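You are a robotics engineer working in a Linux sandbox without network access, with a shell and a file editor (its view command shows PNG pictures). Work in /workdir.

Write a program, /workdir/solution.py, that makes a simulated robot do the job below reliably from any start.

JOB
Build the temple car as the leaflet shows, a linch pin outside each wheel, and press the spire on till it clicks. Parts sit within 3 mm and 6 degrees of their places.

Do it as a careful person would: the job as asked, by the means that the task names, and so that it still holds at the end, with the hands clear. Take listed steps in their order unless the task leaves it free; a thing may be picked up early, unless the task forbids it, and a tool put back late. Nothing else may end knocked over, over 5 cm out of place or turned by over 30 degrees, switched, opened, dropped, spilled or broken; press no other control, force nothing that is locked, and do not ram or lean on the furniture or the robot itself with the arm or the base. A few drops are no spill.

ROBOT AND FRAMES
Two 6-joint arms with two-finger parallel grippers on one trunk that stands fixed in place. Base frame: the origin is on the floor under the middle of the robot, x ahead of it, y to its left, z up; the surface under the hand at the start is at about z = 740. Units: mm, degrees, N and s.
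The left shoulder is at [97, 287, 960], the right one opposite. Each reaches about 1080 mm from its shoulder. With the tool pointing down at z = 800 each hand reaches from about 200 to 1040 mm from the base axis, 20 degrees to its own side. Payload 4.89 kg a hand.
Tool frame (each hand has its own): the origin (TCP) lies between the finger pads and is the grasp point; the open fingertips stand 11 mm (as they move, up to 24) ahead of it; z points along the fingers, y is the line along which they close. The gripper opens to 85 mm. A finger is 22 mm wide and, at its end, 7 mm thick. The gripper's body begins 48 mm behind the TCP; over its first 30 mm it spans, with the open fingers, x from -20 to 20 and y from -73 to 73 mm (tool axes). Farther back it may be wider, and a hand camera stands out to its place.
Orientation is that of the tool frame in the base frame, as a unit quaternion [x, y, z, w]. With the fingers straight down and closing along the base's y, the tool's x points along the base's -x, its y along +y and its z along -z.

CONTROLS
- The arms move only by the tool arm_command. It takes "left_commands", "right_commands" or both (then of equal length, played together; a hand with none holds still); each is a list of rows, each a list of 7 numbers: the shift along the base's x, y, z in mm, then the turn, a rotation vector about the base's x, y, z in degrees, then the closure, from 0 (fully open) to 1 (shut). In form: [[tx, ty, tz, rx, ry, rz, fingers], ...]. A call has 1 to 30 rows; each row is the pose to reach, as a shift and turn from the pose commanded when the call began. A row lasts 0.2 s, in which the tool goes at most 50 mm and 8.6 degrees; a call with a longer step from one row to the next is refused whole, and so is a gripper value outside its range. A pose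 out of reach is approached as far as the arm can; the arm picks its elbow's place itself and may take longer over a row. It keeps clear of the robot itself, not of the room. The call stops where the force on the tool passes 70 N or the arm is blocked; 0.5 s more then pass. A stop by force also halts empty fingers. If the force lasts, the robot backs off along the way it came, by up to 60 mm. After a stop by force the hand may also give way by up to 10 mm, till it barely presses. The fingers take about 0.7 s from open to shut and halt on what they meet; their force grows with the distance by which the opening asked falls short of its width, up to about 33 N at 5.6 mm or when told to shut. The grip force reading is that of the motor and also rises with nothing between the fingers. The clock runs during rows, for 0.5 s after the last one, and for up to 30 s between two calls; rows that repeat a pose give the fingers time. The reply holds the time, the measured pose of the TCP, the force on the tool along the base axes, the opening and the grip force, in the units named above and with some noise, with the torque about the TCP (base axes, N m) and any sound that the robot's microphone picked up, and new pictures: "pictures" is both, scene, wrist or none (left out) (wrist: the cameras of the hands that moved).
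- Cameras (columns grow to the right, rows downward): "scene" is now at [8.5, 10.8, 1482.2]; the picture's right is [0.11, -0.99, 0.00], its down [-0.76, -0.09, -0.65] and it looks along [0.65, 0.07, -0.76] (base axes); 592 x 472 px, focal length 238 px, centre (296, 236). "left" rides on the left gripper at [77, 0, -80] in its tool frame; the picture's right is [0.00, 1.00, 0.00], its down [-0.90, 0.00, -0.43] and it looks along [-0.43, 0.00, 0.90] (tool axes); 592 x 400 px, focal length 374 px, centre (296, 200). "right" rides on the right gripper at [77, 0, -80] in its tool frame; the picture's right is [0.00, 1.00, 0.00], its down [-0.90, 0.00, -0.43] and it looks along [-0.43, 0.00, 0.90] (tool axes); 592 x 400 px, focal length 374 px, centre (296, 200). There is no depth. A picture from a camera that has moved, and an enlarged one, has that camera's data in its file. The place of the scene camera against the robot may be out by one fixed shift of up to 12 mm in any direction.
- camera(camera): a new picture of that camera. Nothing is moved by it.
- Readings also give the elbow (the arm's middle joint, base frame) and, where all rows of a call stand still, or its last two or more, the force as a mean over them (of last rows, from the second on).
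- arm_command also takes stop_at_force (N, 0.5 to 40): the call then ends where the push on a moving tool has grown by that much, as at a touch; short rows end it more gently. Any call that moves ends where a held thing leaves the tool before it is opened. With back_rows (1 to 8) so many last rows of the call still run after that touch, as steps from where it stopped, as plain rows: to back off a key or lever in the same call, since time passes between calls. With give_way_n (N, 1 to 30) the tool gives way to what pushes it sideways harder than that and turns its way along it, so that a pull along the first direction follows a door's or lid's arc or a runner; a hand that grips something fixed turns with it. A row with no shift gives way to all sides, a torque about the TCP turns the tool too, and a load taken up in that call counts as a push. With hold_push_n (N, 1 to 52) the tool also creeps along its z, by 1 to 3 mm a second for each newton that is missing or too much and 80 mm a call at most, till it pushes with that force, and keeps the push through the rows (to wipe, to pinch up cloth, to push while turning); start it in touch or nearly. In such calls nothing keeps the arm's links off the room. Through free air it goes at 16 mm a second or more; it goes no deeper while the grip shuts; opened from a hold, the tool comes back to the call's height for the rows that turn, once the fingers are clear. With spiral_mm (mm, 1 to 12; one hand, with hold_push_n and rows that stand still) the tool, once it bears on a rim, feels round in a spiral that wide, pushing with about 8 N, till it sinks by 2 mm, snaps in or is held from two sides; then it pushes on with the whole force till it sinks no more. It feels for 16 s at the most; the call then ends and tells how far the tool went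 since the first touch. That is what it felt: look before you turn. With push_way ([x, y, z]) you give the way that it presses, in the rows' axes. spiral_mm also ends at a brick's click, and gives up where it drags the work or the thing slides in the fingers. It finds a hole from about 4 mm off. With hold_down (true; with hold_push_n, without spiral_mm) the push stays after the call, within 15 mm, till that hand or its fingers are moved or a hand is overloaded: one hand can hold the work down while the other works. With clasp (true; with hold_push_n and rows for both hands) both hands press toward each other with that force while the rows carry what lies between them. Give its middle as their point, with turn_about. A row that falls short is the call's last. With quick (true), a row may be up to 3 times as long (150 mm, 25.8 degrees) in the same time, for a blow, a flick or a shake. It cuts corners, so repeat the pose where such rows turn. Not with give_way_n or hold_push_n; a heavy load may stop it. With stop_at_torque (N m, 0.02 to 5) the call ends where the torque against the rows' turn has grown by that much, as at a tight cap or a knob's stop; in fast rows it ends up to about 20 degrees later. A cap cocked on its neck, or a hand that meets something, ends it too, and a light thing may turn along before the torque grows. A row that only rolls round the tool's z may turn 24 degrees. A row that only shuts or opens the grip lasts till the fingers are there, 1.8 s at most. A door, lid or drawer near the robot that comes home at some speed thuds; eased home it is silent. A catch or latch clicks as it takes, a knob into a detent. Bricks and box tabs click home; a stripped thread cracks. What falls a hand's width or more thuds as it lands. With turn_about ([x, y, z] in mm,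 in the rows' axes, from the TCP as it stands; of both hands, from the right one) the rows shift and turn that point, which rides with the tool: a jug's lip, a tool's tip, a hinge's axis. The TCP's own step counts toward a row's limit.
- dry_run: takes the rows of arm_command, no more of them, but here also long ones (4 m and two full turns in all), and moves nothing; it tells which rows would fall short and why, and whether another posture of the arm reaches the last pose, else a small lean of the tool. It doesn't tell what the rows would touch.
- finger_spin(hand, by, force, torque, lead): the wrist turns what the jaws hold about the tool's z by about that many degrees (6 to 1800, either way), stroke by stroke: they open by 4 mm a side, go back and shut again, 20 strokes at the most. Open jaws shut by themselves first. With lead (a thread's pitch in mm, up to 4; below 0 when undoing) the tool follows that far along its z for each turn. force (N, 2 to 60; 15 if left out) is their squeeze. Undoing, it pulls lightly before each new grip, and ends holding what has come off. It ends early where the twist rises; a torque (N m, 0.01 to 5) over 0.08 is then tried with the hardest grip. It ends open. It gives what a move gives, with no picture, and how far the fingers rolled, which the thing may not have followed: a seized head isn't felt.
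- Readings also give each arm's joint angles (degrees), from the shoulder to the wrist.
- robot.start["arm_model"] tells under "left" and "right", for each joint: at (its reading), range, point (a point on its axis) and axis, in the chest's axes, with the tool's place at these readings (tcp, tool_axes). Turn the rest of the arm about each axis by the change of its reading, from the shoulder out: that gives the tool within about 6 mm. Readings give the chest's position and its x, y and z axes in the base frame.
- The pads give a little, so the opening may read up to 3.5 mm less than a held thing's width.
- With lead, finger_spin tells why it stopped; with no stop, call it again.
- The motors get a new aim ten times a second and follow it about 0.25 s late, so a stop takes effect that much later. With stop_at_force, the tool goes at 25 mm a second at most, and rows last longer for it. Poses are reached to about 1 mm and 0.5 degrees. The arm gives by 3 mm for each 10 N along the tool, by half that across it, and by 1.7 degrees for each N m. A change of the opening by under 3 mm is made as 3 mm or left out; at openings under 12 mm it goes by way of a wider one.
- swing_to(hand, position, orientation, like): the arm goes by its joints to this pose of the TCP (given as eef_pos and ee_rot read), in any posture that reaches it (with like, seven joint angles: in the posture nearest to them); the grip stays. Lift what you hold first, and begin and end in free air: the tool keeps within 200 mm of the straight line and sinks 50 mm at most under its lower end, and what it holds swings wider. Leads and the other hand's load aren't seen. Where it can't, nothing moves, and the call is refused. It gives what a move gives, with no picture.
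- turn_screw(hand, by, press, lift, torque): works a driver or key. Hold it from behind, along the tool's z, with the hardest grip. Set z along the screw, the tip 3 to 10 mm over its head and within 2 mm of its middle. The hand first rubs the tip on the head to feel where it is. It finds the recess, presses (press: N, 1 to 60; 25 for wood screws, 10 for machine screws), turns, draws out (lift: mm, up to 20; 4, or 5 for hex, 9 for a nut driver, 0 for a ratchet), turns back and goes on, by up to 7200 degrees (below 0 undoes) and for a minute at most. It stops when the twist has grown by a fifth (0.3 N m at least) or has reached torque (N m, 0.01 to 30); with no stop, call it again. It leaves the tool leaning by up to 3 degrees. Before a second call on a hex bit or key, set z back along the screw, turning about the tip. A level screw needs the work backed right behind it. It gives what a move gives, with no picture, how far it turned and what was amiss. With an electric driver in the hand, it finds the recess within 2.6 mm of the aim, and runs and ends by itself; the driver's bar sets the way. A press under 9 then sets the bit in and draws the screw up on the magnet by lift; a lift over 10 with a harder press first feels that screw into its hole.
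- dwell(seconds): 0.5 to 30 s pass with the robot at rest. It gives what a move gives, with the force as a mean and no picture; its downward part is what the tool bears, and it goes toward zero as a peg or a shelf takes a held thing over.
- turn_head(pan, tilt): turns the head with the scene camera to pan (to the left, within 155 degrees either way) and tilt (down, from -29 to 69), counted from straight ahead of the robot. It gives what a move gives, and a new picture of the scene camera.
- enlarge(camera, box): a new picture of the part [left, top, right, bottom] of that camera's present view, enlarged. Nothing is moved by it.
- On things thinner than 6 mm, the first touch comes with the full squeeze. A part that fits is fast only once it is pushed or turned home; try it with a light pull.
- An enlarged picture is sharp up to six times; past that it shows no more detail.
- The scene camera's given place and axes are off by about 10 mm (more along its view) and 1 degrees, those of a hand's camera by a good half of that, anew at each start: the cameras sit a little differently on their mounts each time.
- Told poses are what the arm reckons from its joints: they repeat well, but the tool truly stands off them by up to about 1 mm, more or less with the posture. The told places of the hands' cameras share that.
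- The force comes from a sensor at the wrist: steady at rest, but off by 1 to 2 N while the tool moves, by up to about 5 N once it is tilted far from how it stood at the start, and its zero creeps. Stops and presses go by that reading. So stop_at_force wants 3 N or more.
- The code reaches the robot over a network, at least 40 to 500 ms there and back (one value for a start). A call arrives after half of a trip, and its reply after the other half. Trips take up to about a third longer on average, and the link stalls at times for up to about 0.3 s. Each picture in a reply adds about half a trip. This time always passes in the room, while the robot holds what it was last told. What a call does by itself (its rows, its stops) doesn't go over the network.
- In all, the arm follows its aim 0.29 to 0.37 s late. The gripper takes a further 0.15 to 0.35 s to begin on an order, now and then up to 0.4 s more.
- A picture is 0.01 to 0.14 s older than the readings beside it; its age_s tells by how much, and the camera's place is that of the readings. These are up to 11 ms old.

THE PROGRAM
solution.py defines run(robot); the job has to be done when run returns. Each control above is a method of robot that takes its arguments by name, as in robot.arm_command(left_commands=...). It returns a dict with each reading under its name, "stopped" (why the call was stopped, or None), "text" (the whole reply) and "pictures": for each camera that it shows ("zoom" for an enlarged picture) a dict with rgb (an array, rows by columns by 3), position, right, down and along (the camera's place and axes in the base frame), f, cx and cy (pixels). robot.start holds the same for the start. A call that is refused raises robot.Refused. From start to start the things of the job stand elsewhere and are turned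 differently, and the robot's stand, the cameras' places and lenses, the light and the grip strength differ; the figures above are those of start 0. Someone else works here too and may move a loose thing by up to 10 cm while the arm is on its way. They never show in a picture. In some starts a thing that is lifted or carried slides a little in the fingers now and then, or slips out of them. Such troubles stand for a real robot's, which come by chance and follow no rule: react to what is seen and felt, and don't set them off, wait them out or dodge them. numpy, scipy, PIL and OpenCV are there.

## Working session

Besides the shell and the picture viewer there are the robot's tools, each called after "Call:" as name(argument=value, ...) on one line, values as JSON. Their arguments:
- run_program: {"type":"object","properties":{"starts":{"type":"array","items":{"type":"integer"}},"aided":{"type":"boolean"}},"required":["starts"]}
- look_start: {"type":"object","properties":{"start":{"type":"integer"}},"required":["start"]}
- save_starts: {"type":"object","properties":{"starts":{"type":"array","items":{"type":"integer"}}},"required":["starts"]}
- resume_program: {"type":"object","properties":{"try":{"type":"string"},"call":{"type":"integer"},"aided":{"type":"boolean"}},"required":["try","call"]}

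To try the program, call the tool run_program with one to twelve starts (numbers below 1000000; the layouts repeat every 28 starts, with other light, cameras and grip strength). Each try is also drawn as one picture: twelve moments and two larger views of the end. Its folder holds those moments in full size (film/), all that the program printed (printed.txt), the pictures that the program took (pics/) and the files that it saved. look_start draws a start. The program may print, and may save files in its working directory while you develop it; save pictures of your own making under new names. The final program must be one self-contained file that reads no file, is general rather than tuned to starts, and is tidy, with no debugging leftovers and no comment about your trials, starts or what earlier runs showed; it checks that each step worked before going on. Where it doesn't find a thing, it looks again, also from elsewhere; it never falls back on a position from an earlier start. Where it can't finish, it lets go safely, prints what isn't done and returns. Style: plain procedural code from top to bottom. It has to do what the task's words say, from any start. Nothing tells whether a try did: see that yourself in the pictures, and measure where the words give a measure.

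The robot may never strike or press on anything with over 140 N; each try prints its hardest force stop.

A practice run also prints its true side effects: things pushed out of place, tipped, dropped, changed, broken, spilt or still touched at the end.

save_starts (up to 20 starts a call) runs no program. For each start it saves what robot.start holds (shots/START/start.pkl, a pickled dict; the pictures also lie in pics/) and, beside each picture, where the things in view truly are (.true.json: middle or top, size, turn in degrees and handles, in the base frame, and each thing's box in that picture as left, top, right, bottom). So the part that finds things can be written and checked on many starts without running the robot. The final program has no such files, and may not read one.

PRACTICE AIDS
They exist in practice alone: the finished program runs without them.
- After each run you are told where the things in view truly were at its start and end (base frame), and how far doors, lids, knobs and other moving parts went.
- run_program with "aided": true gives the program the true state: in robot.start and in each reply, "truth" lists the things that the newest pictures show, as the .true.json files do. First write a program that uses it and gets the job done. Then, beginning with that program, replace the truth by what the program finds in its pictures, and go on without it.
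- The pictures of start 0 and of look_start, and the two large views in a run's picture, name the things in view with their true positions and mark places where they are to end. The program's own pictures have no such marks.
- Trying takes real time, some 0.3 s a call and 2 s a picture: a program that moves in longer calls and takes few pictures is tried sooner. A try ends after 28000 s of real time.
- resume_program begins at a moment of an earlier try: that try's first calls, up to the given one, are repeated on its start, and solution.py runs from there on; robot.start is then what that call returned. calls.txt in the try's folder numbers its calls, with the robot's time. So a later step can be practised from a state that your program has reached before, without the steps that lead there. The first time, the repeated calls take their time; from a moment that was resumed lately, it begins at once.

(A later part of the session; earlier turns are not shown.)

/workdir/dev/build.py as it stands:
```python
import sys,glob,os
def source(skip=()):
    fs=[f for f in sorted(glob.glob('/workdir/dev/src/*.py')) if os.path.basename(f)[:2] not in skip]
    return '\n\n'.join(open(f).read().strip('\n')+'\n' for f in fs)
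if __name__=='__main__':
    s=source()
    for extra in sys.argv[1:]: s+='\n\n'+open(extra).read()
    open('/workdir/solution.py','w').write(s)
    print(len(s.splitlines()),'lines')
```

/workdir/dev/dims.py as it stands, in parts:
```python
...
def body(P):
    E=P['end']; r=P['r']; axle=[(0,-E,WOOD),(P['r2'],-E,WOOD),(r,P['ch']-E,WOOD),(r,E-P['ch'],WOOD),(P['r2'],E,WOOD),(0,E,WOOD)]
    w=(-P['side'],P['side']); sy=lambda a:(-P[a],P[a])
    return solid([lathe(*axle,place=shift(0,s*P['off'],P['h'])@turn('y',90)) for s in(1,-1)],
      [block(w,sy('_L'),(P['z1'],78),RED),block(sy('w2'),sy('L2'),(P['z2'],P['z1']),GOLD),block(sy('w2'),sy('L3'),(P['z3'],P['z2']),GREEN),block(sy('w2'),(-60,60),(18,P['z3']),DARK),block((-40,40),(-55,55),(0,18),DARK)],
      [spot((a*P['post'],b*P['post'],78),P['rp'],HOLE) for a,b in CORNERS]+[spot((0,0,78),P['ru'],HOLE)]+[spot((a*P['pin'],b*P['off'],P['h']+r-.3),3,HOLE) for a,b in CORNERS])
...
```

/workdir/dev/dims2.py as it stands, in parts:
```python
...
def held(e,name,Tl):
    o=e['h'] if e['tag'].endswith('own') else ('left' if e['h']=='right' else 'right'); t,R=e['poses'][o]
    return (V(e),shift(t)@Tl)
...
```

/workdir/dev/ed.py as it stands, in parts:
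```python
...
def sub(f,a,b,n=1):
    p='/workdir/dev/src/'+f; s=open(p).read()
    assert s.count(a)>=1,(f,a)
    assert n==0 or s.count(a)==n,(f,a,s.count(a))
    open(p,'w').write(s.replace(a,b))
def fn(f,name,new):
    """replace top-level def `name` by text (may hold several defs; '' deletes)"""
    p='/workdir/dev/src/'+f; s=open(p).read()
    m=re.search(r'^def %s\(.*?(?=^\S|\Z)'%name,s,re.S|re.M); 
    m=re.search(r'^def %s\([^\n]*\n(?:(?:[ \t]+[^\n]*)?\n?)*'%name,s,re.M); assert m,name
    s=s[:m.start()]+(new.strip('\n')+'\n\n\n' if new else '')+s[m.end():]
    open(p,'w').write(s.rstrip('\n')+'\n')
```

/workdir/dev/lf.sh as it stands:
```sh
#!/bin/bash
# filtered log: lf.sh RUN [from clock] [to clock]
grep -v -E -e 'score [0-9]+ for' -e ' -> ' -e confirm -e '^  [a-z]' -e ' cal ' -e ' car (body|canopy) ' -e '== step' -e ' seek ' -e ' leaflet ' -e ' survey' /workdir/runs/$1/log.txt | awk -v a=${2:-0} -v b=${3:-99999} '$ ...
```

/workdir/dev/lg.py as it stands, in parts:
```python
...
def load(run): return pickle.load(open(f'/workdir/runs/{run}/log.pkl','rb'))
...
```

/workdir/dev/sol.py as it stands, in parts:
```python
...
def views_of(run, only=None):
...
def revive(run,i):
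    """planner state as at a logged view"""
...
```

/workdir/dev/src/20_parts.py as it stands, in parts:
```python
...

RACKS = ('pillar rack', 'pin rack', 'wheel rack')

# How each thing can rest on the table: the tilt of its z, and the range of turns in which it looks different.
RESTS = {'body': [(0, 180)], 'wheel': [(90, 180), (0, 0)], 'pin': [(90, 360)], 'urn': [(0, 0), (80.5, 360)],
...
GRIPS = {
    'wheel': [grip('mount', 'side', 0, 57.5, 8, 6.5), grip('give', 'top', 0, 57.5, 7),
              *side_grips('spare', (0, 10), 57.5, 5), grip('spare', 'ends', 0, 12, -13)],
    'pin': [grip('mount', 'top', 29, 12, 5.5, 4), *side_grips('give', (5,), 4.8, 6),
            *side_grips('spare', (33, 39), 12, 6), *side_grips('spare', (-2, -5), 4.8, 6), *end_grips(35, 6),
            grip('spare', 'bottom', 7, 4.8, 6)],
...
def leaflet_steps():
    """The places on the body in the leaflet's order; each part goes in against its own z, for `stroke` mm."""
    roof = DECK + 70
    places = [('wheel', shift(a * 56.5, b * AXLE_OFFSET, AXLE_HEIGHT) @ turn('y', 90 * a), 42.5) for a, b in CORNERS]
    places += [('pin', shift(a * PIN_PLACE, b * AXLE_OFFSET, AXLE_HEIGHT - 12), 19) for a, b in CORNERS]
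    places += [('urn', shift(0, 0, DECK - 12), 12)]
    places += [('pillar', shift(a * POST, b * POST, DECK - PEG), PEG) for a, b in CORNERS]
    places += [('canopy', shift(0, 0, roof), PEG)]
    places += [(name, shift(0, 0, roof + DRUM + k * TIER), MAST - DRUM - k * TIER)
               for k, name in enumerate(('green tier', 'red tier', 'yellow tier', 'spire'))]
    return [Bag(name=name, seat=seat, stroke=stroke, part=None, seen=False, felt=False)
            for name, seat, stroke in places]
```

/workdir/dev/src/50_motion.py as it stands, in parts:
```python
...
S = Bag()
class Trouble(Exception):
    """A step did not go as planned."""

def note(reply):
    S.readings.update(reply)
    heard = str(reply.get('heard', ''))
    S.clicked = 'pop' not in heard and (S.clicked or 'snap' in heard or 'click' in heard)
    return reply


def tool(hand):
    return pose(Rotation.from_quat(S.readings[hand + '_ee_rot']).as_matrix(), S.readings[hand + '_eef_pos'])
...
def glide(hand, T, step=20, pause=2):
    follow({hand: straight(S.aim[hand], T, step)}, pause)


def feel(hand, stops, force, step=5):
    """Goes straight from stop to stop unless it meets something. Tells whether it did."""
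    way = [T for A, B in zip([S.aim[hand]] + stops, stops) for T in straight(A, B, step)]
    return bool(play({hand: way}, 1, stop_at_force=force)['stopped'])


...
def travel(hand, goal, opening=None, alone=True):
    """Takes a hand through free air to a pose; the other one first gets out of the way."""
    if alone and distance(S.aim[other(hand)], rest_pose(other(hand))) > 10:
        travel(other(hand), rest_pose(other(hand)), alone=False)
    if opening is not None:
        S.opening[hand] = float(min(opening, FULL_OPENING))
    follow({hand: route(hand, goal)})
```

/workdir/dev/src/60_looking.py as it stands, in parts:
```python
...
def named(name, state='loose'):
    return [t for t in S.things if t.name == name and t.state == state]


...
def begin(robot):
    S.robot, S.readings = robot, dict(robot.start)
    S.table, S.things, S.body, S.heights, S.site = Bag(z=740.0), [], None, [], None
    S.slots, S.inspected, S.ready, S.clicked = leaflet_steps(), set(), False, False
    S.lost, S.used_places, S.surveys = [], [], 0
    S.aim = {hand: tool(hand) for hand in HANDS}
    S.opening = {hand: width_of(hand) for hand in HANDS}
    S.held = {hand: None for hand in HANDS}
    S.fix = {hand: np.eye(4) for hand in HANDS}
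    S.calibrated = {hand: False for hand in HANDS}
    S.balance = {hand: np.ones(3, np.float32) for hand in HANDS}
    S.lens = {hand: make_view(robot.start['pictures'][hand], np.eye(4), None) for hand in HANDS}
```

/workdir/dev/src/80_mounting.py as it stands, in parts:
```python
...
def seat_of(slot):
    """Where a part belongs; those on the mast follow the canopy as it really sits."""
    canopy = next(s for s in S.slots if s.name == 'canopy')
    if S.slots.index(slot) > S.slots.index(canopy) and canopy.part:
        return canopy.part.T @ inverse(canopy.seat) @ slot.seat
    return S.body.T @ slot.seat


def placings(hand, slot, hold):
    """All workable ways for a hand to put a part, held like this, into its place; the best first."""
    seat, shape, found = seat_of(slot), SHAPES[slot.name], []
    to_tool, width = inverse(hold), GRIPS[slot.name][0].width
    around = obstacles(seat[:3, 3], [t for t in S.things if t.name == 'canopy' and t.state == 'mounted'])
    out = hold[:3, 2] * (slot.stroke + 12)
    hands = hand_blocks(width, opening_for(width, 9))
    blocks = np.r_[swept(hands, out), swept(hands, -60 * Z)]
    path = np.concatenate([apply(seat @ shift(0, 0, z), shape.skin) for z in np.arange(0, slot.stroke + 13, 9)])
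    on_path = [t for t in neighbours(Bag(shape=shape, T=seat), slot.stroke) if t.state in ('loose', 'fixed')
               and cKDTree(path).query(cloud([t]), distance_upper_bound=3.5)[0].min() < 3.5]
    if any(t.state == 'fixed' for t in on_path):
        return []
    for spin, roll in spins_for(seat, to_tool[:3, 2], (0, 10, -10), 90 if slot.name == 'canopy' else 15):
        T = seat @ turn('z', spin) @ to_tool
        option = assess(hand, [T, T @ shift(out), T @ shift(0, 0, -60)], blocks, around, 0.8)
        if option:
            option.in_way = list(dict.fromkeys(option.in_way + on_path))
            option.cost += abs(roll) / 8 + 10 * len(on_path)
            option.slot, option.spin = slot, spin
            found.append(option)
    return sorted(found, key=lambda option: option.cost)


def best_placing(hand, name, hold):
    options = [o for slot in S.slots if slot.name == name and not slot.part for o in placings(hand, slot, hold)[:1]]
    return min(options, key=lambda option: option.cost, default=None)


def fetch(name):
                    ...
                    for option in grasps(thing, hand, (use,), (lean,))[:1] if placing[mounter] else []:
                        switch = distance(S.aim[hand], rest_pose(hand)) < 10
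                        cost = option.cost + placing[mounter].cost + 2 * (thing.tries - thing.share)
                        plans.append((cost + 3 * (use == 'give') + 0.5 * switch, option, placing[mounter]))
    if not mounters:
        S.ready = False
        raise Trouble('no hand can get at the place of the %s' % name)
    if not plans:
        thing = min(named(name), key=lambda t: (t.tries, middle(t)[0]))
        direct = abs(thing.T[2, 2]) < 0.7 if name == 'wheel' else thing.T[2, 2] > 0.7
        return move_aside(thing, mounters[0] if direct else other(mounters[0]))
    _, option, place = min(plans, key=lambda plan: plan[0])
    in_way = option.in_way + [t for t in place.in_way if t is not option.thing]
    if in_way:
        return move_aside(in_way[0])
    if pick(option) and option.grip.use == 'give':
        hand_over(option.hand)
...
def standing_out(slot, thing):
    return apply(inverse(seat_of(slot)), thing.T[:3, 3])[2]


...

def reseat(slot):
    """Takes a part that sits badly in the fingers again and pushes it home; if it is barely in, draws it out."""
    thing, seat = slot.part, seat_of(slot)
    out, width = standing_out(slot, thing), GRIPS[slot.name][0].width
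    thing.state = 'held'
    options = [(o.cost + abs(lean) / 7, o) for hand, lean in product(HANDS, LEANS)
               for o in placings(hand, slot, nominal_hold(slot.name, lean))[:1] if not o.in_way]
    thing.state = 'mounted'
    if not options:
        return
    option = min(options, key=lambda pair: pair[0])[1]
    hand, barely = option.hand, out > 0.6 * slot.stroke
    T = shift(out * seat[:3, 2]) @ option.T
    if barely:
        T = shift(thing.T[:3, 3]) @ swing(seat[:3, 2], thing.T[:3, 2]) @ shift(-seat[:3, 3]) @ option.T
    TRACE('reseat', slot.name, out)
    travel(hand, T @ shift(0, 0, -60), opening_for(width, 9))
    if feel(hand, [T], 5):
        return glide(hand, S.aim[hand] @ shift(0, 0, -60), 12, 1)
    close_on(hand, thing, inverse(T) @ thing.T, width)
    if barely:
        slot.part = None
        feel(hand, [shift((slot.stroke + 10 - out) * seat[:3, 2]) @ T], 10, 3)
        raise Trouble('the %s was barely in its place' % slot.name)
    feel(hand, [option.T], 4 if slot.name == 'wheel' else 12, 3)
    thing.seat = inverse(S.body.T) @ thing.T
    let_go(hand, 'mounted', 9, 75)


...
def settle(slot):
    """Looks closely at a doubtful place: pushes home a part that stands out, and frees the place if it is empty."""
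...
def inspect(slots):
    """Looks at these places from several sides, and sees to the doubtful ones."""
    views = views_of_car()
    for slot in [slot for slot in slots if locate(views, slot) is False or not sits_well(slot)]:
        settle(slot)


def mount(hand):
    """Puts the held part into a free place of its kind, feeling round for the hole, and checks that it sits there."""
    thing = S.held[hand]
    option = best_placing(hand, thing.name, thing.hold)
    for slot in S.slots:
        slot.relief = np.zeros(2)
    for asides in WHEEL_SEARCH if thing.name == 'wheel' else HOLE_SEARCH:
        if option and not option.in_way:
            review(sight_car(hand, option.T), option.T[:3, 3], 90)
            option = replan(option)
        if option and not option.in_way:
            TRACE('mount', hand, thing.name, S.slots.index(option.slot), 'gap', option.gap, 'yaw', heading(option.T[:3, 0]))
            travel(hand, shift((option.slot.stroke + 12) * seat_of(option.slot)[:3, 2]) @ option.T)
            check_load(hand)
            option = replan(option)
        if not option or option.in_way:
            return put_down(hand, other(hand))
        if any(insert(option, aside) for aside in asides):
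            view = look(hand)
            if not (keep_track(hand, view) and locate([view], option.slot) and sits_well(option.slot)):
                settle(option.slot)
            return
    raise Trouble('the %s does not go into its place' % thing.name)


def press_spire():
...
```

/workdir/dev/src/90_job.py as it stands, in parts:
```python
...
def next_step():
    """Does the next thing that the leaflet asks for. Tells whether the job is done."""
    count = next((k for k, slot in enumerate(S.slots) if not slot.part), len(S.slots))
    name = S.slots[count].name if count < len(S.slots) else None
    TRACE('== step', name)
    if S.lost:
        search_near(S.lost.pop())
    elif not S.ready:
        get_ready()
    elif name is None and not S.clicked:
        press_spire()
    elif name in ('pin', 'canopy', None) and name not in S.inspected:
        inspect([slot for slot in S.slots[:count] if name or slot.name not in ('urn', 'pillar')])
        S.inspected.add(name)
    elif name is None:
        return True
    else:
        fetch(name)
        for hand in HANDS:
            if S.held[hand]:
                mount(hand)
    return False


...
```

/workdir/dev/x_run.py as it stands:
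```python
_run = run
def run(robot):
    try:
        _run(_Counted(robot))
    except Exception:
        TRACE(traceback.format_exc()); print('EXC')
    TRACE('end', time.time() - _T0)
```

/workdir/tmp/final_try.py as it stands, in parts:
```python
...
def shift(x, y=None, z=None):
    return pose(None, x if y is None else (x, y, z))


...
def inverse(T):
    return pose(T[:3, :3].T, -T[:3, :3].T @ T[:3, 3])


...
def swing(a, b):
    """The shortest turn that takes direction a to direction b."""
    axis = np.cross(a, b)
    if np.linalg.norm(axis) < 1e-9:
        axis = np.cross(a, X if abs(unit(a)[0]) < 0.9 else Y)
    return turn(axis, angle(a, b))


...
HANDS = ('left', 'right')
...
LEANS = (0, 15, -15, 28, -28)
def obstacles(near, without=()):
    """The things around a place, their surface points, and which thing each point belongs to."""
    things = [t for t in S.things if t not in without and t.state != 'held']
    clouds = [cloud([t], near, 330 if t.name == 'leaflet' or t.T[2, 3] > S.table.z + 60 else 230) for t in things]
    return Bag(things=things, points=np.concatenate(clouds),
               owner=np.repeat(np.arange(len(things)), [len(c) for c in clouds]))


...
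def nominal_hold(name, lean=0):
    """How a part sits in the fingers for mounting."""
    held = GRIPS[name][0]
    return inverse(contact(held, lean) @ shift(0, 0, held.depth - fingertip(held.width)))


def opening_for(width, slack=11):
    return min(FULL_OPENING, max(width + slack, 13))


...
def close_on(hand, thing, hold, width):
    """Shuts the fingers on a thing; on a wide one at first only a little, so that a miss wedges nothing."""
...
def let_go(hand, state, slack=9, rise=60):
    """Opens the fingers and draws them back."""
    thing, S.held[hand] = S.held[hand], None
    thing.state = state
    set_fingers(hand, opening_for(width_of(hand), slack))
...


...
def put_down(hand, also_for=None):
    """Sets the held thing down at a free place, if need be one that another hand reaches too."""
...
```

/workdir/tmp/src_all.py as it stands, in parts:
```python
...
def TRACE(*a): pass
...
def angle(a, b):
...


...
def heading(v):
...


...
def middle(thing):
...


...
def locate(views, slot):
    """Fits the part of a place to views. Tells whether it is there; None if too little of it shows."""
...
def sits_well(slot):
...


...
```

View /workdir/tmp/v.png

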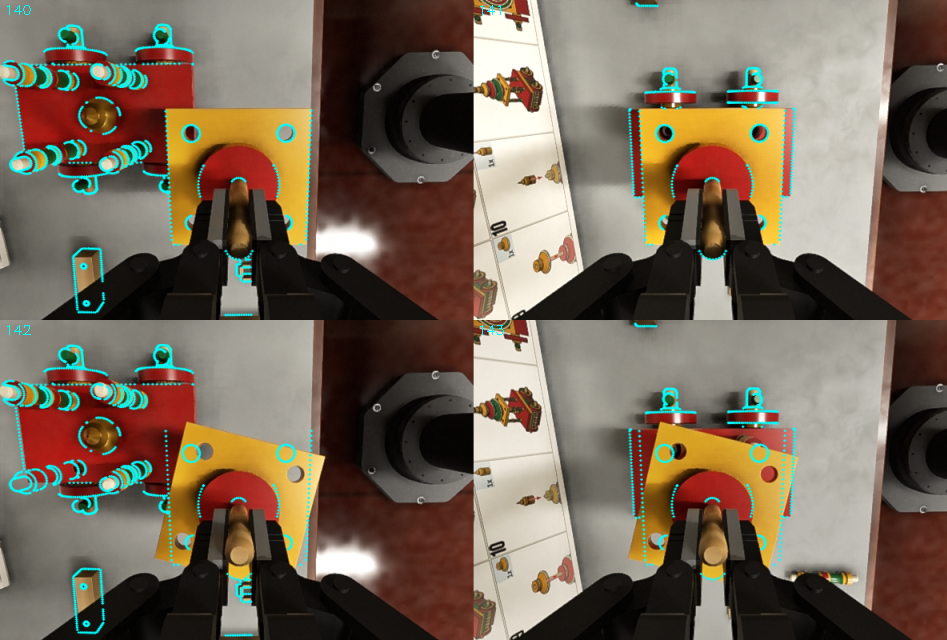

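```bash
cd /workdir/dev; export OMP_NUM_THREADS=1; cat > /tmp/a.py <<'E'
from sol import *
vs=views_of('028_start92',[134,137,139,140,141,142,143,144])
for k in (137,140,141,142,143,144):
    d=vs[k]; print(k,d.clock)
    for t in d.truth or []:
        if 'pillar' in t['name'] and 'rack' not in t['name'] or 'canopy' in t['name'] or 'body' in t['name']: print('    ',{a:b for a,b in t.items() if a not in ('box',)})
    if k==141:
        for t in d.things:
            if t.name in ('pillar','canopy','body'): print('   est',t.name,t.state,middle(t).round(2),angle(t.T[:3,2],Z).round(2),heading(t.T[:3,0]).round(1))
E
python3 - < /tmp/a.py | cut -c1-200; grep -h "insert canopy" ../runs/*/log.txt | awk '{print $9,$10,$11,$12,$13,$14,$15,$16,$17,$18,$19}' | tr '\n' ';' | cut -c1-3500; sed -n 395,404p ../runs/028_start92/calls.txt | cut -c1-200
```

```text
137 977.6
     {'name': 'car body', 'centre': [779.0, -54.0, 779.0], 'size': [176.0, 162.0, 78.0], 'yaw': -91.0, 'tilt': 0, 'foot_top_z': [740.0, 818.0]}
     {'name': 'car pillar', 'centre': [810.0, -85.0, 853.0], 'size': [16.0, 16.0, 90.0], 'yaw': -121.0, 'tilt': 0, 'foot_top_z': [808.0, 898.0]}
     {'name': 'car pillar', 'centre': [811.0, -23.0, 853.0], 'size': [16.0, 16.0, 90.0], 'yaw': -91.0, 'tilt': 0, 'foot_top_z': [808.0, 898.0]}
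     {'name': 'car pillar', 'centre': [748.0, -84.0, 853.0], 'size': [16.0, 16.0, 90.0], 'yaw': -61.0, 'tilt': 0, 'foot_top_z': [808.0, 898.0]}
     {'name': 'car pillar', 'centre': [749.0, -22.0, 853.0], 'size': [16.0, 16.0, 90.0], 'yaw': -45.0, 'tilt': 0, 'foot_top_z': [808.0, 898.0]}
     {'name': 'car canopy', 'centre': [843.0, 306.0, 795.0], 'size': [94.0, 94.0, 111.0], 'yaw': 175.0, 'tilt': 0, 'foot_top_z': [740.0, 851.0]}
140 997.9
     {'name': 'car body', 'centre': [779.0, -54.0, 779.0], 'size': [176.0, 162.0, 78.0], 'yaw': -91.0, 'tilt': 0, 'foot_top_z': [740.0, 818.0]}
     {'name': 'car pillar', 'centre': [810.0, -85.0, 853.0], 'size': [16.0, 16.0, 90.0], 'yaw': -121.0, 'tilt': 0, 'foot_top_z': [808.0, 898.0]}
     {'name': 'car pillar', 'centre': [811.0, -23.0, 853.0], 'size': [16.0, 16.0, 90.0], 'yaw': -91.0, 'tilt': 0, 'foot_top_z': [808.0, 898.0]}
     {'name': 'car pillar', 'centre': [748.0, -84.0, 853.0], 'size': [16.0, 16.0, 90.0], 'yaw': -61.0, 'tilt': 0, 'foot_top_z': [808.0, 898.0]}
     {'name': 'car pillar', 'centre': [749.0, -22.0, 853.0], 'size': [16.0, 16.0, 90.0], 'yaw': -45.0, 'tilt': 0, 'foot_top_z': [808.0, 898.0]}
     {'name': 'car canopy', 'centre': [657.0, -12.0, 947.0], 'size': [94.0, 94.0, 111.0], 'yaw': 179.0, 'tilt': 0, 'foot_top_z': [891.0, 1003.0]}
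141 1002.1
     {'name': 'car body', 'centre': [779.0, -54.0, 779.0], 'size': [176.0, 162.0, 78.0], 'yaw': -91.0, 'tilt': 0, 'foot_top_z': [740.0, 818.0]}
     {'name': 'car pillar', 'centre': [810.0, -85.0, 853.0], 'size': [16.0, 16.0, 90.0], 'yaw': -121.0, 'tilt': 0, 'foot_top_z': [808.0, 898.0]}
     {'name': 'car pillar', 'centre': [811.0, -23.0, 853.0], 'size': [16.0, 16.0, 90.0], 'yaw': -91.0, 'tilt': 0, 'foot_top_z': [808.0, 898.0]}
     {'name': 'car pillar', 'centre': [748.0, -84.0, 853.0], 'size': [16.0, 16.0, 90.0], 'yaw': -61.0, 'tilt': 0, 'foot_top_z': [808.0, 898.0]}
     {'name': 'car pillar', 'centre': [749.0, -22.0, 853.0], 'size': [16.0, 16.0, 90.0], 'yaw': -45.0, 'tilt': 0, 'foot_top_z': [808.0, 898.0]}
     {'name': 'car canopy', 'centre': [779.0, -54.0, 965.0], 'size': [94.0, 94.0, 111.0], 'yaw': 179.0, 'tilt': 0, 'foot_top_z': [909.0, 1021.0]}
   est body base [779.   -53.75 778.54] 0.0 89.3
   est canopy held [778.81 -53.82 964.73] 0.16 89.4
   est pillar mounted [747.67 -84.11 852.38] 0.24 29.5
   est pillar mounted [748.29 -21.75 852.35] 0.19 44.7
   est pillar mounted [809.86 -84.82 852.38] 0.26 -30.7
   est pillar mounted [810.17 -22.75 852.39] 0.3 -0.6
142 1010.8
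     {'name': 'car body', 'centre': [778.0, -54.0, 779.0], 'size': [176.0, 162.0, 78.0], 'yaw': -91.0, 'tilt': 0, 'foot_top_z': [740.0, 818.0]}
     {'name': 'car pillar', 'centre': [808.0, -85.0, 853.0], 'size': [16.0, 16.0, 90.0], 'yaw': -10.0, 'tilt': 0, 'foot_top_z': [808.0, 898.0]}
     {'name': 'car pillar', 'centre': [633.0, 99.0, 748.0], 'size': [16.0, 16.0, 90.0], 'yaw': -92.0, 'tilt': 90, 'foot_top_z': [738.0, 758.0]}
     {'name': 'car pillar', 'centre': [746.0, -85.0, 853.0], 'size': [16.0, 16.0, 90.0], 'yaw': -60.0, 'tilt': 0, 'foot_top_z': [808.0, 898.0]}
     {'name': 'car pillar', 'centre': [747.0, -22.0, 853.0], 'size': [16.0, 16.0, 90.0], 'yaw': -46.0, 'tilt': 0, 'foot_top_z': [808.0, 898.0]}
     {'name': 'car canopy', 'centre': [658.0, -12.0, 949.0], 'size': [94.0, 94.0, 111.0], 'yaw': 165.0, 'tilt': 7, 'foot_top_z': [888.0, 1011.0]}
143 1014.9
     {'name': 'car body', 'centre': [778.0, -54.0, 779.0], 'size': [176.0, 162.0, 78.0], 'yaw': -91.0, 'tilt': 0, 'foot_top_z': [740.0, 818.0]}
     {'name': 'car pillar', 'centre': [808.0, -85.0, 853.0], 'size': [16.0, 16.0, 90.0], 'yaw': -10.0, 'tilt': 0, 'foot_top_z': [808.0, 898.0]}
     {'name': 'car pillar', 'centre': [633.0, 99.0, 748.0], 'size': [16.0, 16.0, 90.0], 'yaw': -92.0, 'tilt': 90, 'foot_top_z': [738.0, 758.0]}
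     {'name': 'car pillar', 'centre': [746.0, -85.0, 853.0], 'size': [16.0, 16.0, 90.0], 'yaw': -60.0, 'tilt': 0, 'foot_top_z': [808.0, 898.0]}
     {'name': 'car pillar', 'centre': [747.0, -22.0, 853.0], 'size': [16.0, 16.0, 90.0], 'yaw': -46.0, 'tilt': 0, 'foot_top_z': [808.0, 898.0]}
     {'name': 'car canopy', 'centre': [778.0, -54.0, 967.0], 'size': [94.0, 94.0, 111.0], 'yaw': 165.0, 'tilt': 7, 'foot_top_z': [905.0, 1029.0]}
144 1022.9
     {'name': 'car body', 'centre': [778.0, -54.0, 779.0], 'size': [176.0, 162.0, 78.0], 'yaw': -91.0, 'tilt': 0, 'foot_top_z': [740.0, 818.0]}
     {'name': 'car pillar', 'centre': [808.0, -85.0, 853.0], 'size': [16.0, 16.0, 90.0], 'yaw': -10.0, 'tilt': 0, 'foot_top_z': [808.0, 898.0]}
     {'name': 'car pillar', 'centre': [633.0, 99.0, 748.0], 'size': [16.0, 16.0, 90.0], 'yaw': -92.0, 'tilt': 90, 'foot_top_z': [738.0, 758.0]}
     {'name': 'car pillar', 'centre': [746.0, -85.0, 853.0], 'size': [16.0, 16.0, 90.0], 'yaw': -60.0, 'tilt': 0, 'foot_top_z': [808.0, 898.0]}
     {'name': 'car pillar', 'centre': [747.0, -22.0, 853.0], 'size': [16.0, 16.0, 90.0], 'yaw': -46.0, 'tilt': 1, 'foot_top_z': [808.0, 898.0]}
     {'name': 'car canopy', 'centre': [778.0, -54.0, 944.0], 'size': [94.0, 94.0, 111.0], 'yaw': 179.0, 'tilt': 0, 'foot_top_z': [888.0, 999.0]}
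False out 1.19 at [ 0.45 -0.01] F [0.2 0.3 3.3];False out 1.11 at [-0.05 -0.12] F [-0.2 0.3 2.4] ;False out 1.1 at [-0.21 -0.45] F [-0.7 0.5 2.2] ;True out 1.45 at [ 0.19 -0.56] F [0.1 0.1 0.7];False out 1.4 at [-0.17 0.61] F [-0.3 0. 3.4] ;False out 1.02 at [-0.12 0.36] F [0.4 0.2 0.3] ;True out 1.5 at [-0.22 0.01] F [-1. 0.9 0.6] ;False out 1.04 at [0.57 0.37] F [-0.6 0.3 2.7] ;False out 1.52 at [0.14 0.01] F [0.1 0. 2.5] ;False out 1.05 at [0.12 0.17] F [-0.7 0.5 0.8] ;1.15 at [ 0.28 -0.4 ] F [0.2 0.5 2.7] ;1.9 at [-0.21 0.21] F [0. 0.3 3.1]   ;1.41 at [ 0.32 -0.19] F [-0.7 0.4 3.5]  ;1.32 at [-0.15 0.26] F [ 0.2 -1.1 1.9]  ;1.58 at [-0.03 -0.22] F [0.1 0.2 3.8]   ;0.92 at [-0.03 -0.9 ] F [-0.1 0.2 3.2]  ;1.88 at [-0.28 -0.79] F [-0.7 0.6 3.2]   ;1.18 at [ 0.3 -0.38] F [-0.4 -0.1 3.4]  ;11.4 at [-0.05 0.16] F [0.2 0.4 0.3]   ;1.37 at [ 0.71 -0.32] F [0. 0. 2.1]  ;0.76 at [0.14 0.23] F [-0.1 -0.1 3.5]   ;1.1 at [ 0.6 -0.26] F [ 0.2 -0.1 3.7] ;1.83 at [ 0.02 -0.08] F [-0.5 0. 3.4]  ;1.94 at [-0.12 -0.28] F [-0.6 -0.1 1.7]   ;1.53 at [0.25 0.05] F [0.2 0.2 2. ]  ;0.86 at [0.25 0.02] F [ 0.6 -0.5 1.1]  ;1.99 at [0.34 0.48] F [0.1 0.5 1.2]   ;1.52 at [-0.09 -0.35] F [0.1 0. 1.2]   ;1.58 at [-0.51 -0.45] F [-0.4 0.2 2.9]   ;1.39 at [-0.02 -0.34] F [ 0.1 -0.3 3.2]  ;1.39 at [0.36 0.01] F [0.6 0.1 1.8]   ;0.77 at [ 0.13 -0.06] F [0.1 0.6 3.1]  ;1.42 at [ 0.18 -0.59] F [0. 0. 2.8]  ;1.48 at [-0.24 0.13] F [ 0.6 -0.1 1.4]  ;1.61 at [-0.45 0.02] F [0.5 0.7 2. ]  ;1.02 at [-0.17 -0.05] F [ 0.5 -0.5 2.5]  ;0.83 at [ 0.07 -0.22] F [ 0. -0.1 2.6] ;5.9 at [0.46 0.11] F [0.1 0. 0.3]   ;2.6 at [-0.45 -1.17] F [0.3 0.1 0.7]   ;1.58 at [-0.38 -0.18] F [-0.1 -0.4 2.7]   ;1.89 at [0.17 0.28] F [0.5 0.3 3.9]   ;1.69 at [-0.47 -0.29] F [0.2 0.2 1.8]   ;
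395 990.0 s arm_command
396 992.2 s arm_command
397 992.4 s enlarge
398 997.9 s arm_command
399 998.1 s camera
400 1002.1 s arm_command
401 1002.3 s enlarge
402 1005.3 s arm_command
403 1007.1 s arm_command
404 1010.8 s arm_command
```

```bash
cd /workdir/dev; for s in 90 93 95; do echo "== $s"; grep -n TROUBLE ../runs/028_start$s/log.txt | cut -c1-110; done; T=$(grep TROUBLE ../runs/028_start90/log.txt | head -1 | awk '{print $1}'); awk -v t=$T '$1>t-22 && $1<t+45' ../runs/028_start90/log.txt | grep -v -E "^  [a-z]| car (body|canopy)" | cut -c1-150 | head -30; T=$(grep "got at" ../runs/028_start95/log.txt | head -1 | awk '{print int($1)}'); ./lf.sh 028_start95 $((T-30)) $((T+70)) | head -20
```

```text
== 90
497:1102.2 c425 v144 TROUBLE the fingers shut to 32 mm on the red tier 
== 93
334: 680.9 c264 v90 TROUBLE stopped in row 6 (left hand): the held thing left the tool; the commanded pose is 
358: 732.2 c288 v98 TROUBLE stopped in row 7 (left hand): the held thing left the tool; the commanded pose is 
430: 884.1 c354 v121 TROUBLE stopped in row 9 (left hand): the held thing left the tool; the commanded pose is
476:1008.0 c397 v135 TROUBLE the pillar cannot be got at where it lies 
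== 95
316: 548.5 c217 v77 TROUBLE the pin cannot be got at where it lies 
1084.0 c419 v143 seated green tier 14 share 0.93 n 236 score 1.83 at [-0.63 -0.14  0.53] tilt 0.5
1084.0 c419 v143 == step red tier
1093.1 c422 v144 confirm red tier [799.5 321.  752.1] moved [ 0.1 -0.7  0. ] agree 0.98 share 0.99 211
1093.1 c422 v144 pick left red tier [799.5 321.  752.1] mount gap 40.0 open 51 yaw 150.0 slant 15.0
1102.2 c425 v144 TROUBLE the fingers shut to 32 mm on the red tier 
1109.5 c428 v145 seek [-2.5  2.5  0. ] 0.0 0.58
1109.5 c428 v145 == step red tier
1115.5 c430 v146 confirm red tier [796.6 319.9 752.1] moved [-2.9 -1.2  0. ] agree -0.91 share 0.05 211
1115.5 c430 v146 red tier 1.0 [746. 369. 752.] score 4403 for 4683 of 4757 share 0.92 227
1115.5 c430 v146 red tier -1.0 [746. 369. 752.] score 2659 for 2569 of 5618 share 0.5 120
1115.5 c430 v146 -> red tier
1115.5 c430 v146 == step red tier
1115.5 c430 v146 == step red tier
1118.8 c432 v147 confirm red tier [746.2 369.  752.1] moved [-0.1 -0.1  0. ] agree 0.98 share 1.0 211
1118.8 c432 v147 pick left red tier [746.2 369.  752.1] mount gap 40.0 open 51 yaw -180.0 slant 15.0
1129.2 c436 v148 load left left red tier share 0.87 209 moved [-0.06  0.01 -0.43] [ 0.01 -0.16  0.06] w 38.9
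1135.1 c438 v149 mount left red tier 15 gap 11.37 yaw -55.46
1138.4 c440 v150 load left left red tier share 0.77 204 moved [0.02 0.01 0.01] [-0.02 -0.06 -0.09] w 38.9
1143.5 c441 v150 insert red tier (0, 0) out 0.54 at [-0.23  0.33] F [-0.4 -0.6  1.3]
 523.7 c208 v74 load left left pin share 0.93 56 moved [-0.29 -0.14 0.31] [-0.07 -0.11 0. ] w 12.0
 534.8 c211 v75 mount left pin 7 gap 4.06 yaw -87.19
 544.2 c214 v76 insert pin (0, 0) out 0.35 at [0.2 0.07] F [-0.1 0.3 1.1]
 548.5 c217 v77 seated pin 7 share 1.00 n 34 score 1.88 at [ 0.97 -0.49 -1.58] tilt 1.1
 548.5 c217 v77 move aside pin [ 646. -117. 746.] 0
 548.5 c217 v77 TROUBLE the pin cannot be got at where it lies 
 580.8 c219 v78 site None
 580.8 c219 v78 move aside pin [805. -8. 746.] 2
 590.8 c221 v79 pick left pin [805. -7.5 746.3] spare gap 27.62 open 46 yaw 178.0 slant 0.0
 600.5 c225 v80 load left left pin share 0.91 77 moved [ 0.03 -0.21 0.77] [-0. 0. -0.34] w 34.7
 600.5 c225 v80 put down pin [835.11 -17.5 746.35]
 603.0 c227 v81 load left left pin share 0.94 77 moved [-0.06 0.03 0.08] [-0.04 0.01 -0.01] w 34.7
 617.7 c234 v83 pick left pin [835.4 -0.2 746.3] give gap 24.53 open 15.8 yaw 90.07 slant 0.0
```

```bash
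cd /workdir/dev; export OMP_NUM_THREADS=1; cat sol.py | sed -n 1,60p | cut -c1-220
```

```text
import build, pickle
exec(compile(build.source(),'/workdir/tmp/src_all.py','exec'))
open('/workdir/tmp/src_all.py','w').write(build.source())
from lg import load, sheet
def overlay(view,things,others=(),match=0,scale=1,crop=None):
    im=np.ascontiguousarray(view.rgb.copy()); off=np.zeros(2)
    if crop is not None:
        px=np.concatenate([project(view,apply(t.T,t.shape.skin)) for t in things]); lo=np.maximum(px.min(0)-8,0).astype(int); hi=np.minimum(px.max(0)+8,im.shape[1::-1]).astype(int)
        if (hi-lo).min()>4: im=im[lo[1]:hi[1],lo[0]:hi[0]]; off=lo
        scale=min(crop[0]/im.shape[1],crop[1]/im.shape[0])
    if scale!=1: im=cv2.resize(im,None,fx=scale,fy=scale,interpolation=cv2.INTER_CUBIC)
    for t in things:
        e=visible_edges(view,t,[o for o in list(things)+list(others) if o is not t])
        if not len(e.points): continue
        px=project(view,apply(t.T,e.points))
        for p in px: cv2.circle(im,tuple(int(v) for v in ((p-off)*scale-0.5)*16),16,(0,255,255),-1,cv2.LINE_AA,4)
        if match:
            q,w=match_edges(view,e,t.T,match)
            for p,k in zip(q,w):
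                if k>0.3: cv2.circle(im,tuple(int(v) for v in ((p-off)*scale-0.5)*16),14,(255,0,255),-1,cv2.LINE_AA,4)
    return im
def classimg(view):
    m=colours_of(view); pal=np.array([[255,0,0],[0,200,0],[255,200,0],[0,120,255],[255,255,255]],np.float32)
    k=m[:5].argmax(0); return (pal[k]*m[:5].max(0)[...,None]).astype(np.uint8)
def views_of(run, only=None):
    out=[]; f=open(f'/workdir/runs/{run}/views.pkl','rb')
    while True:
        try: d=pickle.load(f)
        except Exception: break
        if only is not None and len(out) not in only: out.append(None); continue
        v=Bag(**d)
        for M in (v.T,v.told): u,_,w=np.linalg.svd(M[:3,:3]); M[:3,:3]=u@w
        v.rgb=cv2.imdecode(v.png,1); v.colours=None
        v.fingers=[Bag(shape=finger_shape(round(v.width,1)),T=v.tool)] if v.width is not None else []
        v.things=[Bag(shape=SHAPES[t['name']],share=0,**t) for t in v.things]
        out.append(v)
    return out
def restore(v): S.table=Bag(**v.table); S.things=list(v.things)
def revive(run,i):
    """planner state as at a logged view"""
    v=views_of(run,[i])[i]; restore(v); S.body=named('body','base')[0]; S.slots=leaflet_steps(); S.site=None
    S.aim={h:rest_pose(h) for h in HANDS}; S.held={h:None for h in HANDS}; S.opening={h:85.2 for h in HANDS}; S.readings={}
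    for h in HANDS: S.readings.update({h+'_eef_pos':S.aim[h][:3,3],h+'_ee_rot':Rotation.from_matrix(S.aim[h][:3,:3]).as_quat(),h+'_grip_width':85.2})
    for t in S.things:
        t.tries=0; t.stuck=False
        if t.state=='mounted': min((s for s in S.slots if s.name==t.name),key=lambda s:distance(s.seat,t.seat)).part=t
    return v
```

```bash
cd /workdir/dev; ./lf.sh 028_start95 620 800 | grep -v -E " load | meeting " | head -16; echo; grep -E "(pin .*\[ ?6[34][0-9]\.[0-9]* +-1[12][0-9])" ../runs/028_start95/log.txt | head -8 | cut -c1-140; echo; ./lf.sh 028_start93 860 1130 | grep -v -E " load | meeting |seated (wheel|pin)" | head -34
```

```text
 657.6 c250 v88 mount right pin 5 gap 4.1 yaw 93.08
 666.4 c253 v89 insert pin (0, 0) out 0.28 at [-0.12 -0.54] F [ 0.2 -0.2 -0.1]
 670.4 c256 v90 seated pin 5 share 1.00 n 34 score 1.86 at [-0.93 -0.77 -2.3 ] tilt 1.4
 680.3 c259 v91 pick left urn [730.5 219.7 765.9] mount gap 31.83 open 42.5 yaw 134.79 slant 0.0
 694.1 c265 v93 mount left urn 8 gap 4.73 yaw 107.84
 701.0 c268 v94 insert urn (0, 0) out 0.87 at [-0.21 -0.09] F [-0.4 -0.5 1.9]
 705.0 c271 v95 seated urn 8 share 0.63 n 41 score 1.36 at [-0.94 1.14 1.18] tilt 0.9
 709.2 c273 v96 pick left pillar [640. 229.7 787.4] mount gap 30.15 open 26.8 yaw 135.0 slant 0.0
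 722.4 c279 v98 mount left pillar 9 gap 32.77 yaw 122.83
 730.6 c282 v99 insert pillar (0, 0) out 0.63 at [ 0.27 -0.16] F [-0.2 -0.2 0.7]
 734.4 c285 v100 seated pillar 9 share 0.89 n 141 score 1.58 at [0.25 0.62 1.2 ] tilt 0.3
 738.4 c287 v101 pick left pillar [579.9 229.7 787.4] mount gap 40.0 open 26.8 yaw 150.0 slant 0.0
 751.1 c293 v103 mount left pillar 10 gap 27.62 yaw 137.84
 756.8 c296 v104 insert pillar (0, 0) out 0.46 at [ 0.45 -0.08] F [ 0.5 -0.1 0.5]
 760.9 c299 v105 seated pillar 10 share 0.94 n 134 score 1.62 at [-0.22 0.25 2.06] tilt 0.5
 769.0 c302 v106 pick right pillar [ 579.8 -329.9 787.4] mount gap 34.61 open 26.8 yaw -150.0 slant 0.0

 304.3 c123 v46 pin 0.0 [ 643. -128.  746.] score 32 for 16 of 185 share 0.41 69
 406.4 c163 v59 pin 0.0 [ 646. -117.  746.] score 87 for 61 of 135 share 0.54 39
 548.5 c217 v77 move aside pin [ 646. -117.  746.] 0
 781.9 c308 v108 confirm pin [ 645.  -117.   746.3] moved [-0.6  0.1  0. ] agree 0.1 share 0.31 36
 781.9 c308 v108 pin 0.0 [ 646. -123.  746.] score 37 for 28 of 141 share 0.48 66

 862.4 c346 v119 seated pillar 11 share 0.84 n 146 score 1.51 at [-0.63 0.13 1.39] tilt 0.2
 871.0 c349 v120 pick left pillar [579.8 279.9 786.9] mount gap 33.03 open 26.8 yaw 150.0 slant 0.0
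 880.5 c354 v121 stop: stopped in row 9 (left hand): the held thing left the tool; the commanded pose is now the measured o {
 880.5 c354 v121 heard: thud
 884.1 c354 v121 TROUBLE stopped in row 9 (left hand): the held thing left the tool; the commanded pose is now the measured o
 894.9 c360 v124 pick left pillar [640. 279.9 786.9] mount gap 40.0 open 26.8 yaw 150.0 slant 0.0
 908.0 c366 v126 mount left pillar 9 gap 35.78 yaw 133.18
 916.5 c369 v127 insert pillar (0, 0) out 0.13 at [-0.03 0.08] F [0.6 0.7 0.7]
 920.6 c372 v128 seated pillar 9 share 0.89 n 146 score 1.56 at [-0.01 0.66 1.9 ] tilt 0.5
 930.0 c375 v129 pick right pillar [ 728.8 -379.8 786.9] mount gap 40.0 open 26.8 yaw -150.0 slant 0.0
 943.7 c381 v131 mount right pillar 12 gap 32.02 yaw -121.89
 949.7 c384 v132 insert pillar (0, 0) out 0.21 at [ 0.36 -0.11] F [-0.6 -0.5 1.7]
 953.6 c387 v133 seated pillar 12 share 0.90 n 136 score 1.57 at [-0.16 0.4 1.54] tilt 0.3
 953.6 c387 v133 move aside pillar [714. 102. 748.] 1
 992.3 c390 v134 shove left pillar [713.51 101.59 747.89] [43. 0. 0.]
1008.0 c397 v135 move aside pillar [749. 97. 748.] 0
1008.0 c397 v135 TROUBLE the pillar cannot be got at where it lies 
1040.8 c399 v136 site (array([-20., -60., 0.]), 0.0, np.float64(1.9216370213557838), False, [])
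1066.8 c410 v139 slid True False [0.86 0.07 0. ] 0.17
1066.8 c410 v139 site (array([0., 0., 0.]), 0.0, np.float64(0.0), False, [])
1071.9 c412 v140 pick left pillar [751.9 106.6 747.9] give gap 7.75 open 26.8 yaw 164.95 slant 0.0
1113.2 c428 v145 mount right pillar 10 gap 32.44 yaw -121.94
1121.2 c431 v146 insert pillar (0, 0) out -0.2 at [-0.33 -0.33] F [-0.3 -0.5 0.5]
1125.1 c434 v147 seated pillar 10 share 0.72 n 151 score 1.32 at [ 0.09 -0.6 -0.17] tilt 0.2
```

```bash
cd /workdir/dev; export OMP_NUM_THREADS=1; grep -h -B1 "heard: thud" ../runs/028_*/log.txt ../runs/018_*/log.txt | grep -v -e "heard" -e "^--" | grep -v "held thing left" | cut -c1-120; cat mkresume.py; cat > /tmp/a.py <<'E'
from ed import *
sub('50_motion.py','''    return reply


def tool(hand):''','''    if 'thud' in heard:
        S.falls += 1
        S.inspected.clear()
    return reply


def tool(hand):''')
sub('50_motion.py','''def note(reply):
''','''def note(reply):
    """Records a reply's readings and sounds; once something has fallen, the car is due to be inspected again."""
''')
sub('60_looking.py','S.lost, S.used_places, S.surveys = [], [], 0','S.lost, S.used_places, S.surveys, S.falls = [], [], 0, 0')
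sub('20_parts.py','''RACKS = ('pillar rack', 'pin rack', 'wheel rack')
''','''RACKS = ('pillar rack', 'pin rack', 'wheel rack')
ON_MAST = ('green tier', 'red tier', 'yellow tier', 'spire')
''')
sub('20_parts.py',"enumerate(('green tier', 'red tier', 'yellow tier', 'spire'))]","enumerate(ON_MAST)]")
sub('80_mounting.py','''    if S.slots.index(slot) > S.slots.index(canopy) and canopy.part:''','''    if slot.name in ON_MAST and canopy.part:''')
sub('80_mounting.py','''    around = obstacles(seat[:3, 3], [t for t in S.things if t.name == 'canopy' and t.state == 'mounted'])''','''    around = obstacles(seat[:3, 3], named('canopy', 'mounted') if slot.name in ON_MAST else [])''')
sub('80_mounting.py','''key=lambda t: (t.tries, middle(t)[0]))''','''key=lambda t: (t.tries + (t.share < 0.6), middle(t)[0]))''')
fn('80_mounting.py','reseat','''
def regrip(slot):
    """Takes a part that is on the car in the fingers again. Gives the placing that seats it; None if they cannot."""
    thing, seat = slot.part, seat_of(slot)
    out, width = standing_out(slot, thing), GRIPS[slot.name][0].width
    thing.state = 'held'
    options = [(o.cost + abs(lean) / 7, o) for hand, lean in product(HANDS, LEANS)
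               for o in placings(hand, slot, nominal_hold(slot.name, lean))[:1] if not o.in_way]
    thing.state = 'mounted'
    if not options:
        return None
    option = min(options, key=lambda pair: pair[0])[1]
    hand, T = option.hand, shift(out * seat[:3, 2]) @ option.T
    if barely_in(slot):
        T = shift(thing.T[:3, 3]) @ swing(seat[:3, 2], thing.T[:3, 2]) @ shift(-seat[:3, 3]) @ option.T
    TRACE('regrip', slot.name, out)
    travel(hand, T @ shift(0, 0, -60), opening_for(width, 9))
    if feel(hand, [T], 5):
        glide(hand, S.aim[hand] @ shift(0, 0, -60), 12, 1)
        return None
    close_on(hand, thing, inverse(T) @ thing.T, width)
    return option


def barely_in(slot):
    return standing_out(slot, slot.part) > 0.6 * slot.stroke


def take_off(slot):
    """Draws a part out of its place and sets it down on the table."""
    way = (slot.stroke + 12 - standing_out(slot, slot.part)) * seat_of(slot)[:3, 2]
    option = regrip(slot)
    if not option:
        raise Trouble('the %s cannot be taken off again' % slot.name)
    slot.part = None
    S.inspected.clear()
    feel(option.hand, [shift(way) @ S.aim[option.hand]], 10, 3)
    put_down(option.hand)


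def reseat(slot):
    """Takes a part that stands out of its place in the fingers again and pushes it home."""
    thing, option = slot.part, regrip(slot)
    if option:
        feel(option.hand, [option.T], 4 if slot.name == 'wheel' else 12, 3)
        thing.seat = inverse(S.body.T) @ thing.T
        let_go(option.hand, 'mounted', 9, 75)
''')
sub('80_mounting.py','''            return
        reseat(slot)
''','''            return
        if barely_in(slot):
            take_off(slot)
            raise Trouble('the %s was barely in its place' % slot.name)
        reseat(slot)
''')
sub('80_mounting.py','''    thing = S.held[hand]
    option = best_placing(hand, thing.name, thing.hold)
''','''    thing, falls = S.held[hand], S.falls
    option = best_placing(hand, thing.name, thing.hold)
''')
sub('80_mounting.py','''                settle(option.slot)
            return
''','''                settle(option.slot)
            return
        if S.falls > falls:
            raise Trouble('something fell as the %s was put in' % thing.name)
''')
sub('90_job.py','''    TRACE('== step', name)
''','''    roof = [slot for slot in S.slots if slot.part and slot.name in ('canopy', *ON_MAST)]
    TRACE('== step', name)
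''')
sub('90_job.py','''    elif name in ('pin', 'canopy', None) and name not in S.inspected:
        inspect([slot for slot in S.slots[:count] if name or slot.name not in ('urn', 'pillar')])
        S.inspected.add(name)
    elif name is None:
        return True
''','''    elif name in ('pin', 'canopy', 'green tier', None) and name not in S.inspected:
        inspect([slot for slot in S.slots[:count] if not (roof and slot.name == 'urn')])
        S.inspected.add(name)
    elif name is None:
        return True
    elif roof and S.slots.index(roof[-1]) > count and not S.clicked:
        take_off(roof[-1])
''')
E
python3 - < /tmp/a.py; python3 final.py /workdir/tmp/final_try.py | grep -v aside
```

```text
1002.1 c402 v141    stop: stopped in row 10 (left hand): the force on the tool changed by as much as was asked; the comm
"""mkresume.py RUN:VIEW:STEPS ...: writes x_resume.py, which restores the planner state of a logged view"""
import sys, pickle, base64
from sol import *
STS=[]
for spec in sys.argv[1:]:
    run,k,steps=spec.split(':'); k=int(k)
    ds=[]; f=open(f'/workdir/runs/{run}/views.pkl','rb')
    for _ in range(k+1): d=pickle.load(f); d['png']=None; ds.append(d)
    last={d['hand']:d for d in ds}
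    st=dict(table={a:np.asarray(b).tolist() for a,b in d['table'].items()}, things=[{a:(b.tolist() if hasattr(b,'tolist') else b) for a,b in t.items()} for t in d['things']],
            fix={h:(inverse(last[h]['told'])@last[h]['T']).tolist() for h in HANDS}, balance={h:last[h]['balance'].tolist() for h in HANDS})
    st.update(clock=d['clock'],steps=int(steps)); STS.append(st)
open('x_resume.py','w').write('_STS = '+repr(STS)+'''
_begin = begin
def begin(robot):
    global _ST
    _ST = min(_STS, key=lambda s: abs(s['clock'] - robot.start['clock']))
    robot.start = dict(robot.start); robot.start['pictures'] = {h: robot.camera(camera=h)['pictures'][h] for h in HANDS}
    _begin(robot)
    S.table = Bag(**{a: np.array(b) if isinstance(b, list) else b for a, b in _ST['table'].items()})
    for d in _ST['things']:
        t = new_thing(d['name'], np.array(d['T'])); t.state = d['state']; t.share = 0.8
        if t.state == 'held':
            S.lost.append(t); continue
        S.things.append(t)
        if t.state == 'mounted':
            t.seat = np.array(d['seat']); s = min((s for s in S.slots if s.name == t.name), key=lambda s: distance(s.seat, t.seat)); s.part, s.seen, s.felt = t, True, True
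    S.body = named('body', 'base')[0]; S.ready, S.surveys = True, 1; S.inspected = {'pin'} if S.slots[4].part or S.slots[6].part else set()
    for h in HANDS: S.fix[h], S.balance[h], S.calibrated[h] = np.array(_ST['fix'][h]), np.array(_ST['balance'][h], np.float32), True
_steps = [0]; _next = next_step
def next_step():
    _steps[0] += 1
    return _steps[0] > _ST['steps'] or _next()
''')
unused local find_leaflet score
unused local seek_car score
UNDEFINED lathe place
attributes never read set()
2759 lines
```

```bash
cd /workdir/dev; export OMP_NUM_THREADS=1; cat > /tmp/a.py <<'E'
import sol, pickle
from sol import *
for s in range(84,96):
    run='028_start%d'%s
    f=open(f'/workdir/runs/{run}/views.pkl','rb'); idx=[]; k=0
    while True:
        try: d=pickle.load(f)
        except Exception: break
        if 'views_of_car' in d['caller']: idx.append(k)
        k+=1
    idx=idx[-3:]; V=views_of(run,idx); revive(run,idx[-1]); out=[]
    sol.TRACE=lambda *a: out.append(str(a[3])[:28]) if a[0]=='seated' else None
    r=[locate([V[i] for i in idx],sl) for sl in S.slots if sl.name=='pillar']
    print(s,idx,r,out,[sits_well(sl) for sl in S.slots if sl.name=='pillar'])
E
python3 - < /tmp/a.py; python3 mkresume.py 028_start92:144:40; python3 build.py x_trace.py x_run.py x_resume.py
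```

```text
84 [152, 153, 154] [True, True, True, True] ['share 0.91 n 44 score 1.41 a', 'share 0.58 n 60 score 0.96 a', 'share 0.87 n 98 score 1.41 a', 'share 0.70 n 110 score 1.18 '] [np.True_, np.True_, np.True_, np.True_]
85 [143, 144, 145] [True, True, True, True] ['share 0.59 n 103 score 0.90 ', 'share 0.75 n 61 score 1.08 a', 'share 0.81 n 62 score 1.23 a', 'share 0.59 n 74 score 0.88 a'] [np.True_, np.True_, np.True_, np.False_]
86 [144, 145, 146] [True, True, None, True] ['share 0.85 n 53 score 1.30 a', 'share 0.73 n 130 score 1.09 ', 'share 0.87 n 117 score 1.34 '] [np.True_, np.True_, np.True_, np.True_]
87 [179, 180, 181] [True, True, True, True] ['share 0.80 n 50 score 1.22 a', 'share 0.59 n 51 score 0.90 a', 'share 0.71 n 119 score 1.11 ', 'share 0.69 n 113 score 1.15 '] [np.True_, np.True_, np.True_, np.True_]
88 [156, 157, 158] [True, True, True, True] ['share 0.88 n 52 score 1.22 a', 'share 0.91 n 44 score 1.28 a', 'share 0.78 n 104 score 1.20 ', 'share 0.79 n 100 score 1.15 '] [np.True_, np.True_, np.True_, np.True_]
89 [153, 154, 155] [True, True, True, True] ['share 0.87 n 53 score 1.39 a', 'share 0.65 n 105 score 0.97 ', 'share 0.73 n 111 score 1.24 ', 'share 0.69 n 170 score 1.10 '] [np.True_, np.True_, np.True_, np.True_]
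90 [169, 170, 171] [True, True, True, True] ['share 0.75 n 65 score 1.23 a', 'share 0.69 n 118 score 0.97 ', 'share 0.71 n 116 score 1.09 ', 'share 0.66 n 181 score 0.97 '] [np.True_, np.True_, np.True_, np.True_]
91 [172, 173, 174] [False, False, True, False] ['None', 'None', 'share 0.70 n 77 score 1.11 a', 'None'] [np.True_, np.True_, np.True_, np.True_]
92 [172, 173, 174] [True, None, True, True] ['share 0.67 n 48 score 1.15 a', 'share 0.76 n 127 score 1.10 ', 'share 0.81 n 134 score 1.24 '] [np.True_, np.True_, np.True_, np.True_]
93 [179, 180, 181] [True, True, True, False] ['share 0.73 n 204 score 1.05 ', 'share 0.82 n 126 score 1.22 ', 'share 0.87 n 114 score 1.23 ', 'None'] [np.True_, np.True_, np.True_, np.True_]
94 [146, 147, 148] [True, True, True, True] ['share 0.64 n 107 score 0.98 ', 'share 0.70 n 61 score 1.01 a', 'share 0.79 n 61 score 1.27 a', 'share 0.93 n 42 score 1.42 a'] [np.True_, np.True_, np.True_, np.True_]
95 [149, 150, 151] [True, True, True, True] ['share 0.62 n 114 score 1.01 ', 'share 0.82 n 65 score 1.23 a', 'share 0.75 n 56 score 1.14 a', 'share 0.60 n 55 score 1.07 a'] [np.True_, np.True_, np.True_, np.False_]
2850 lines
```

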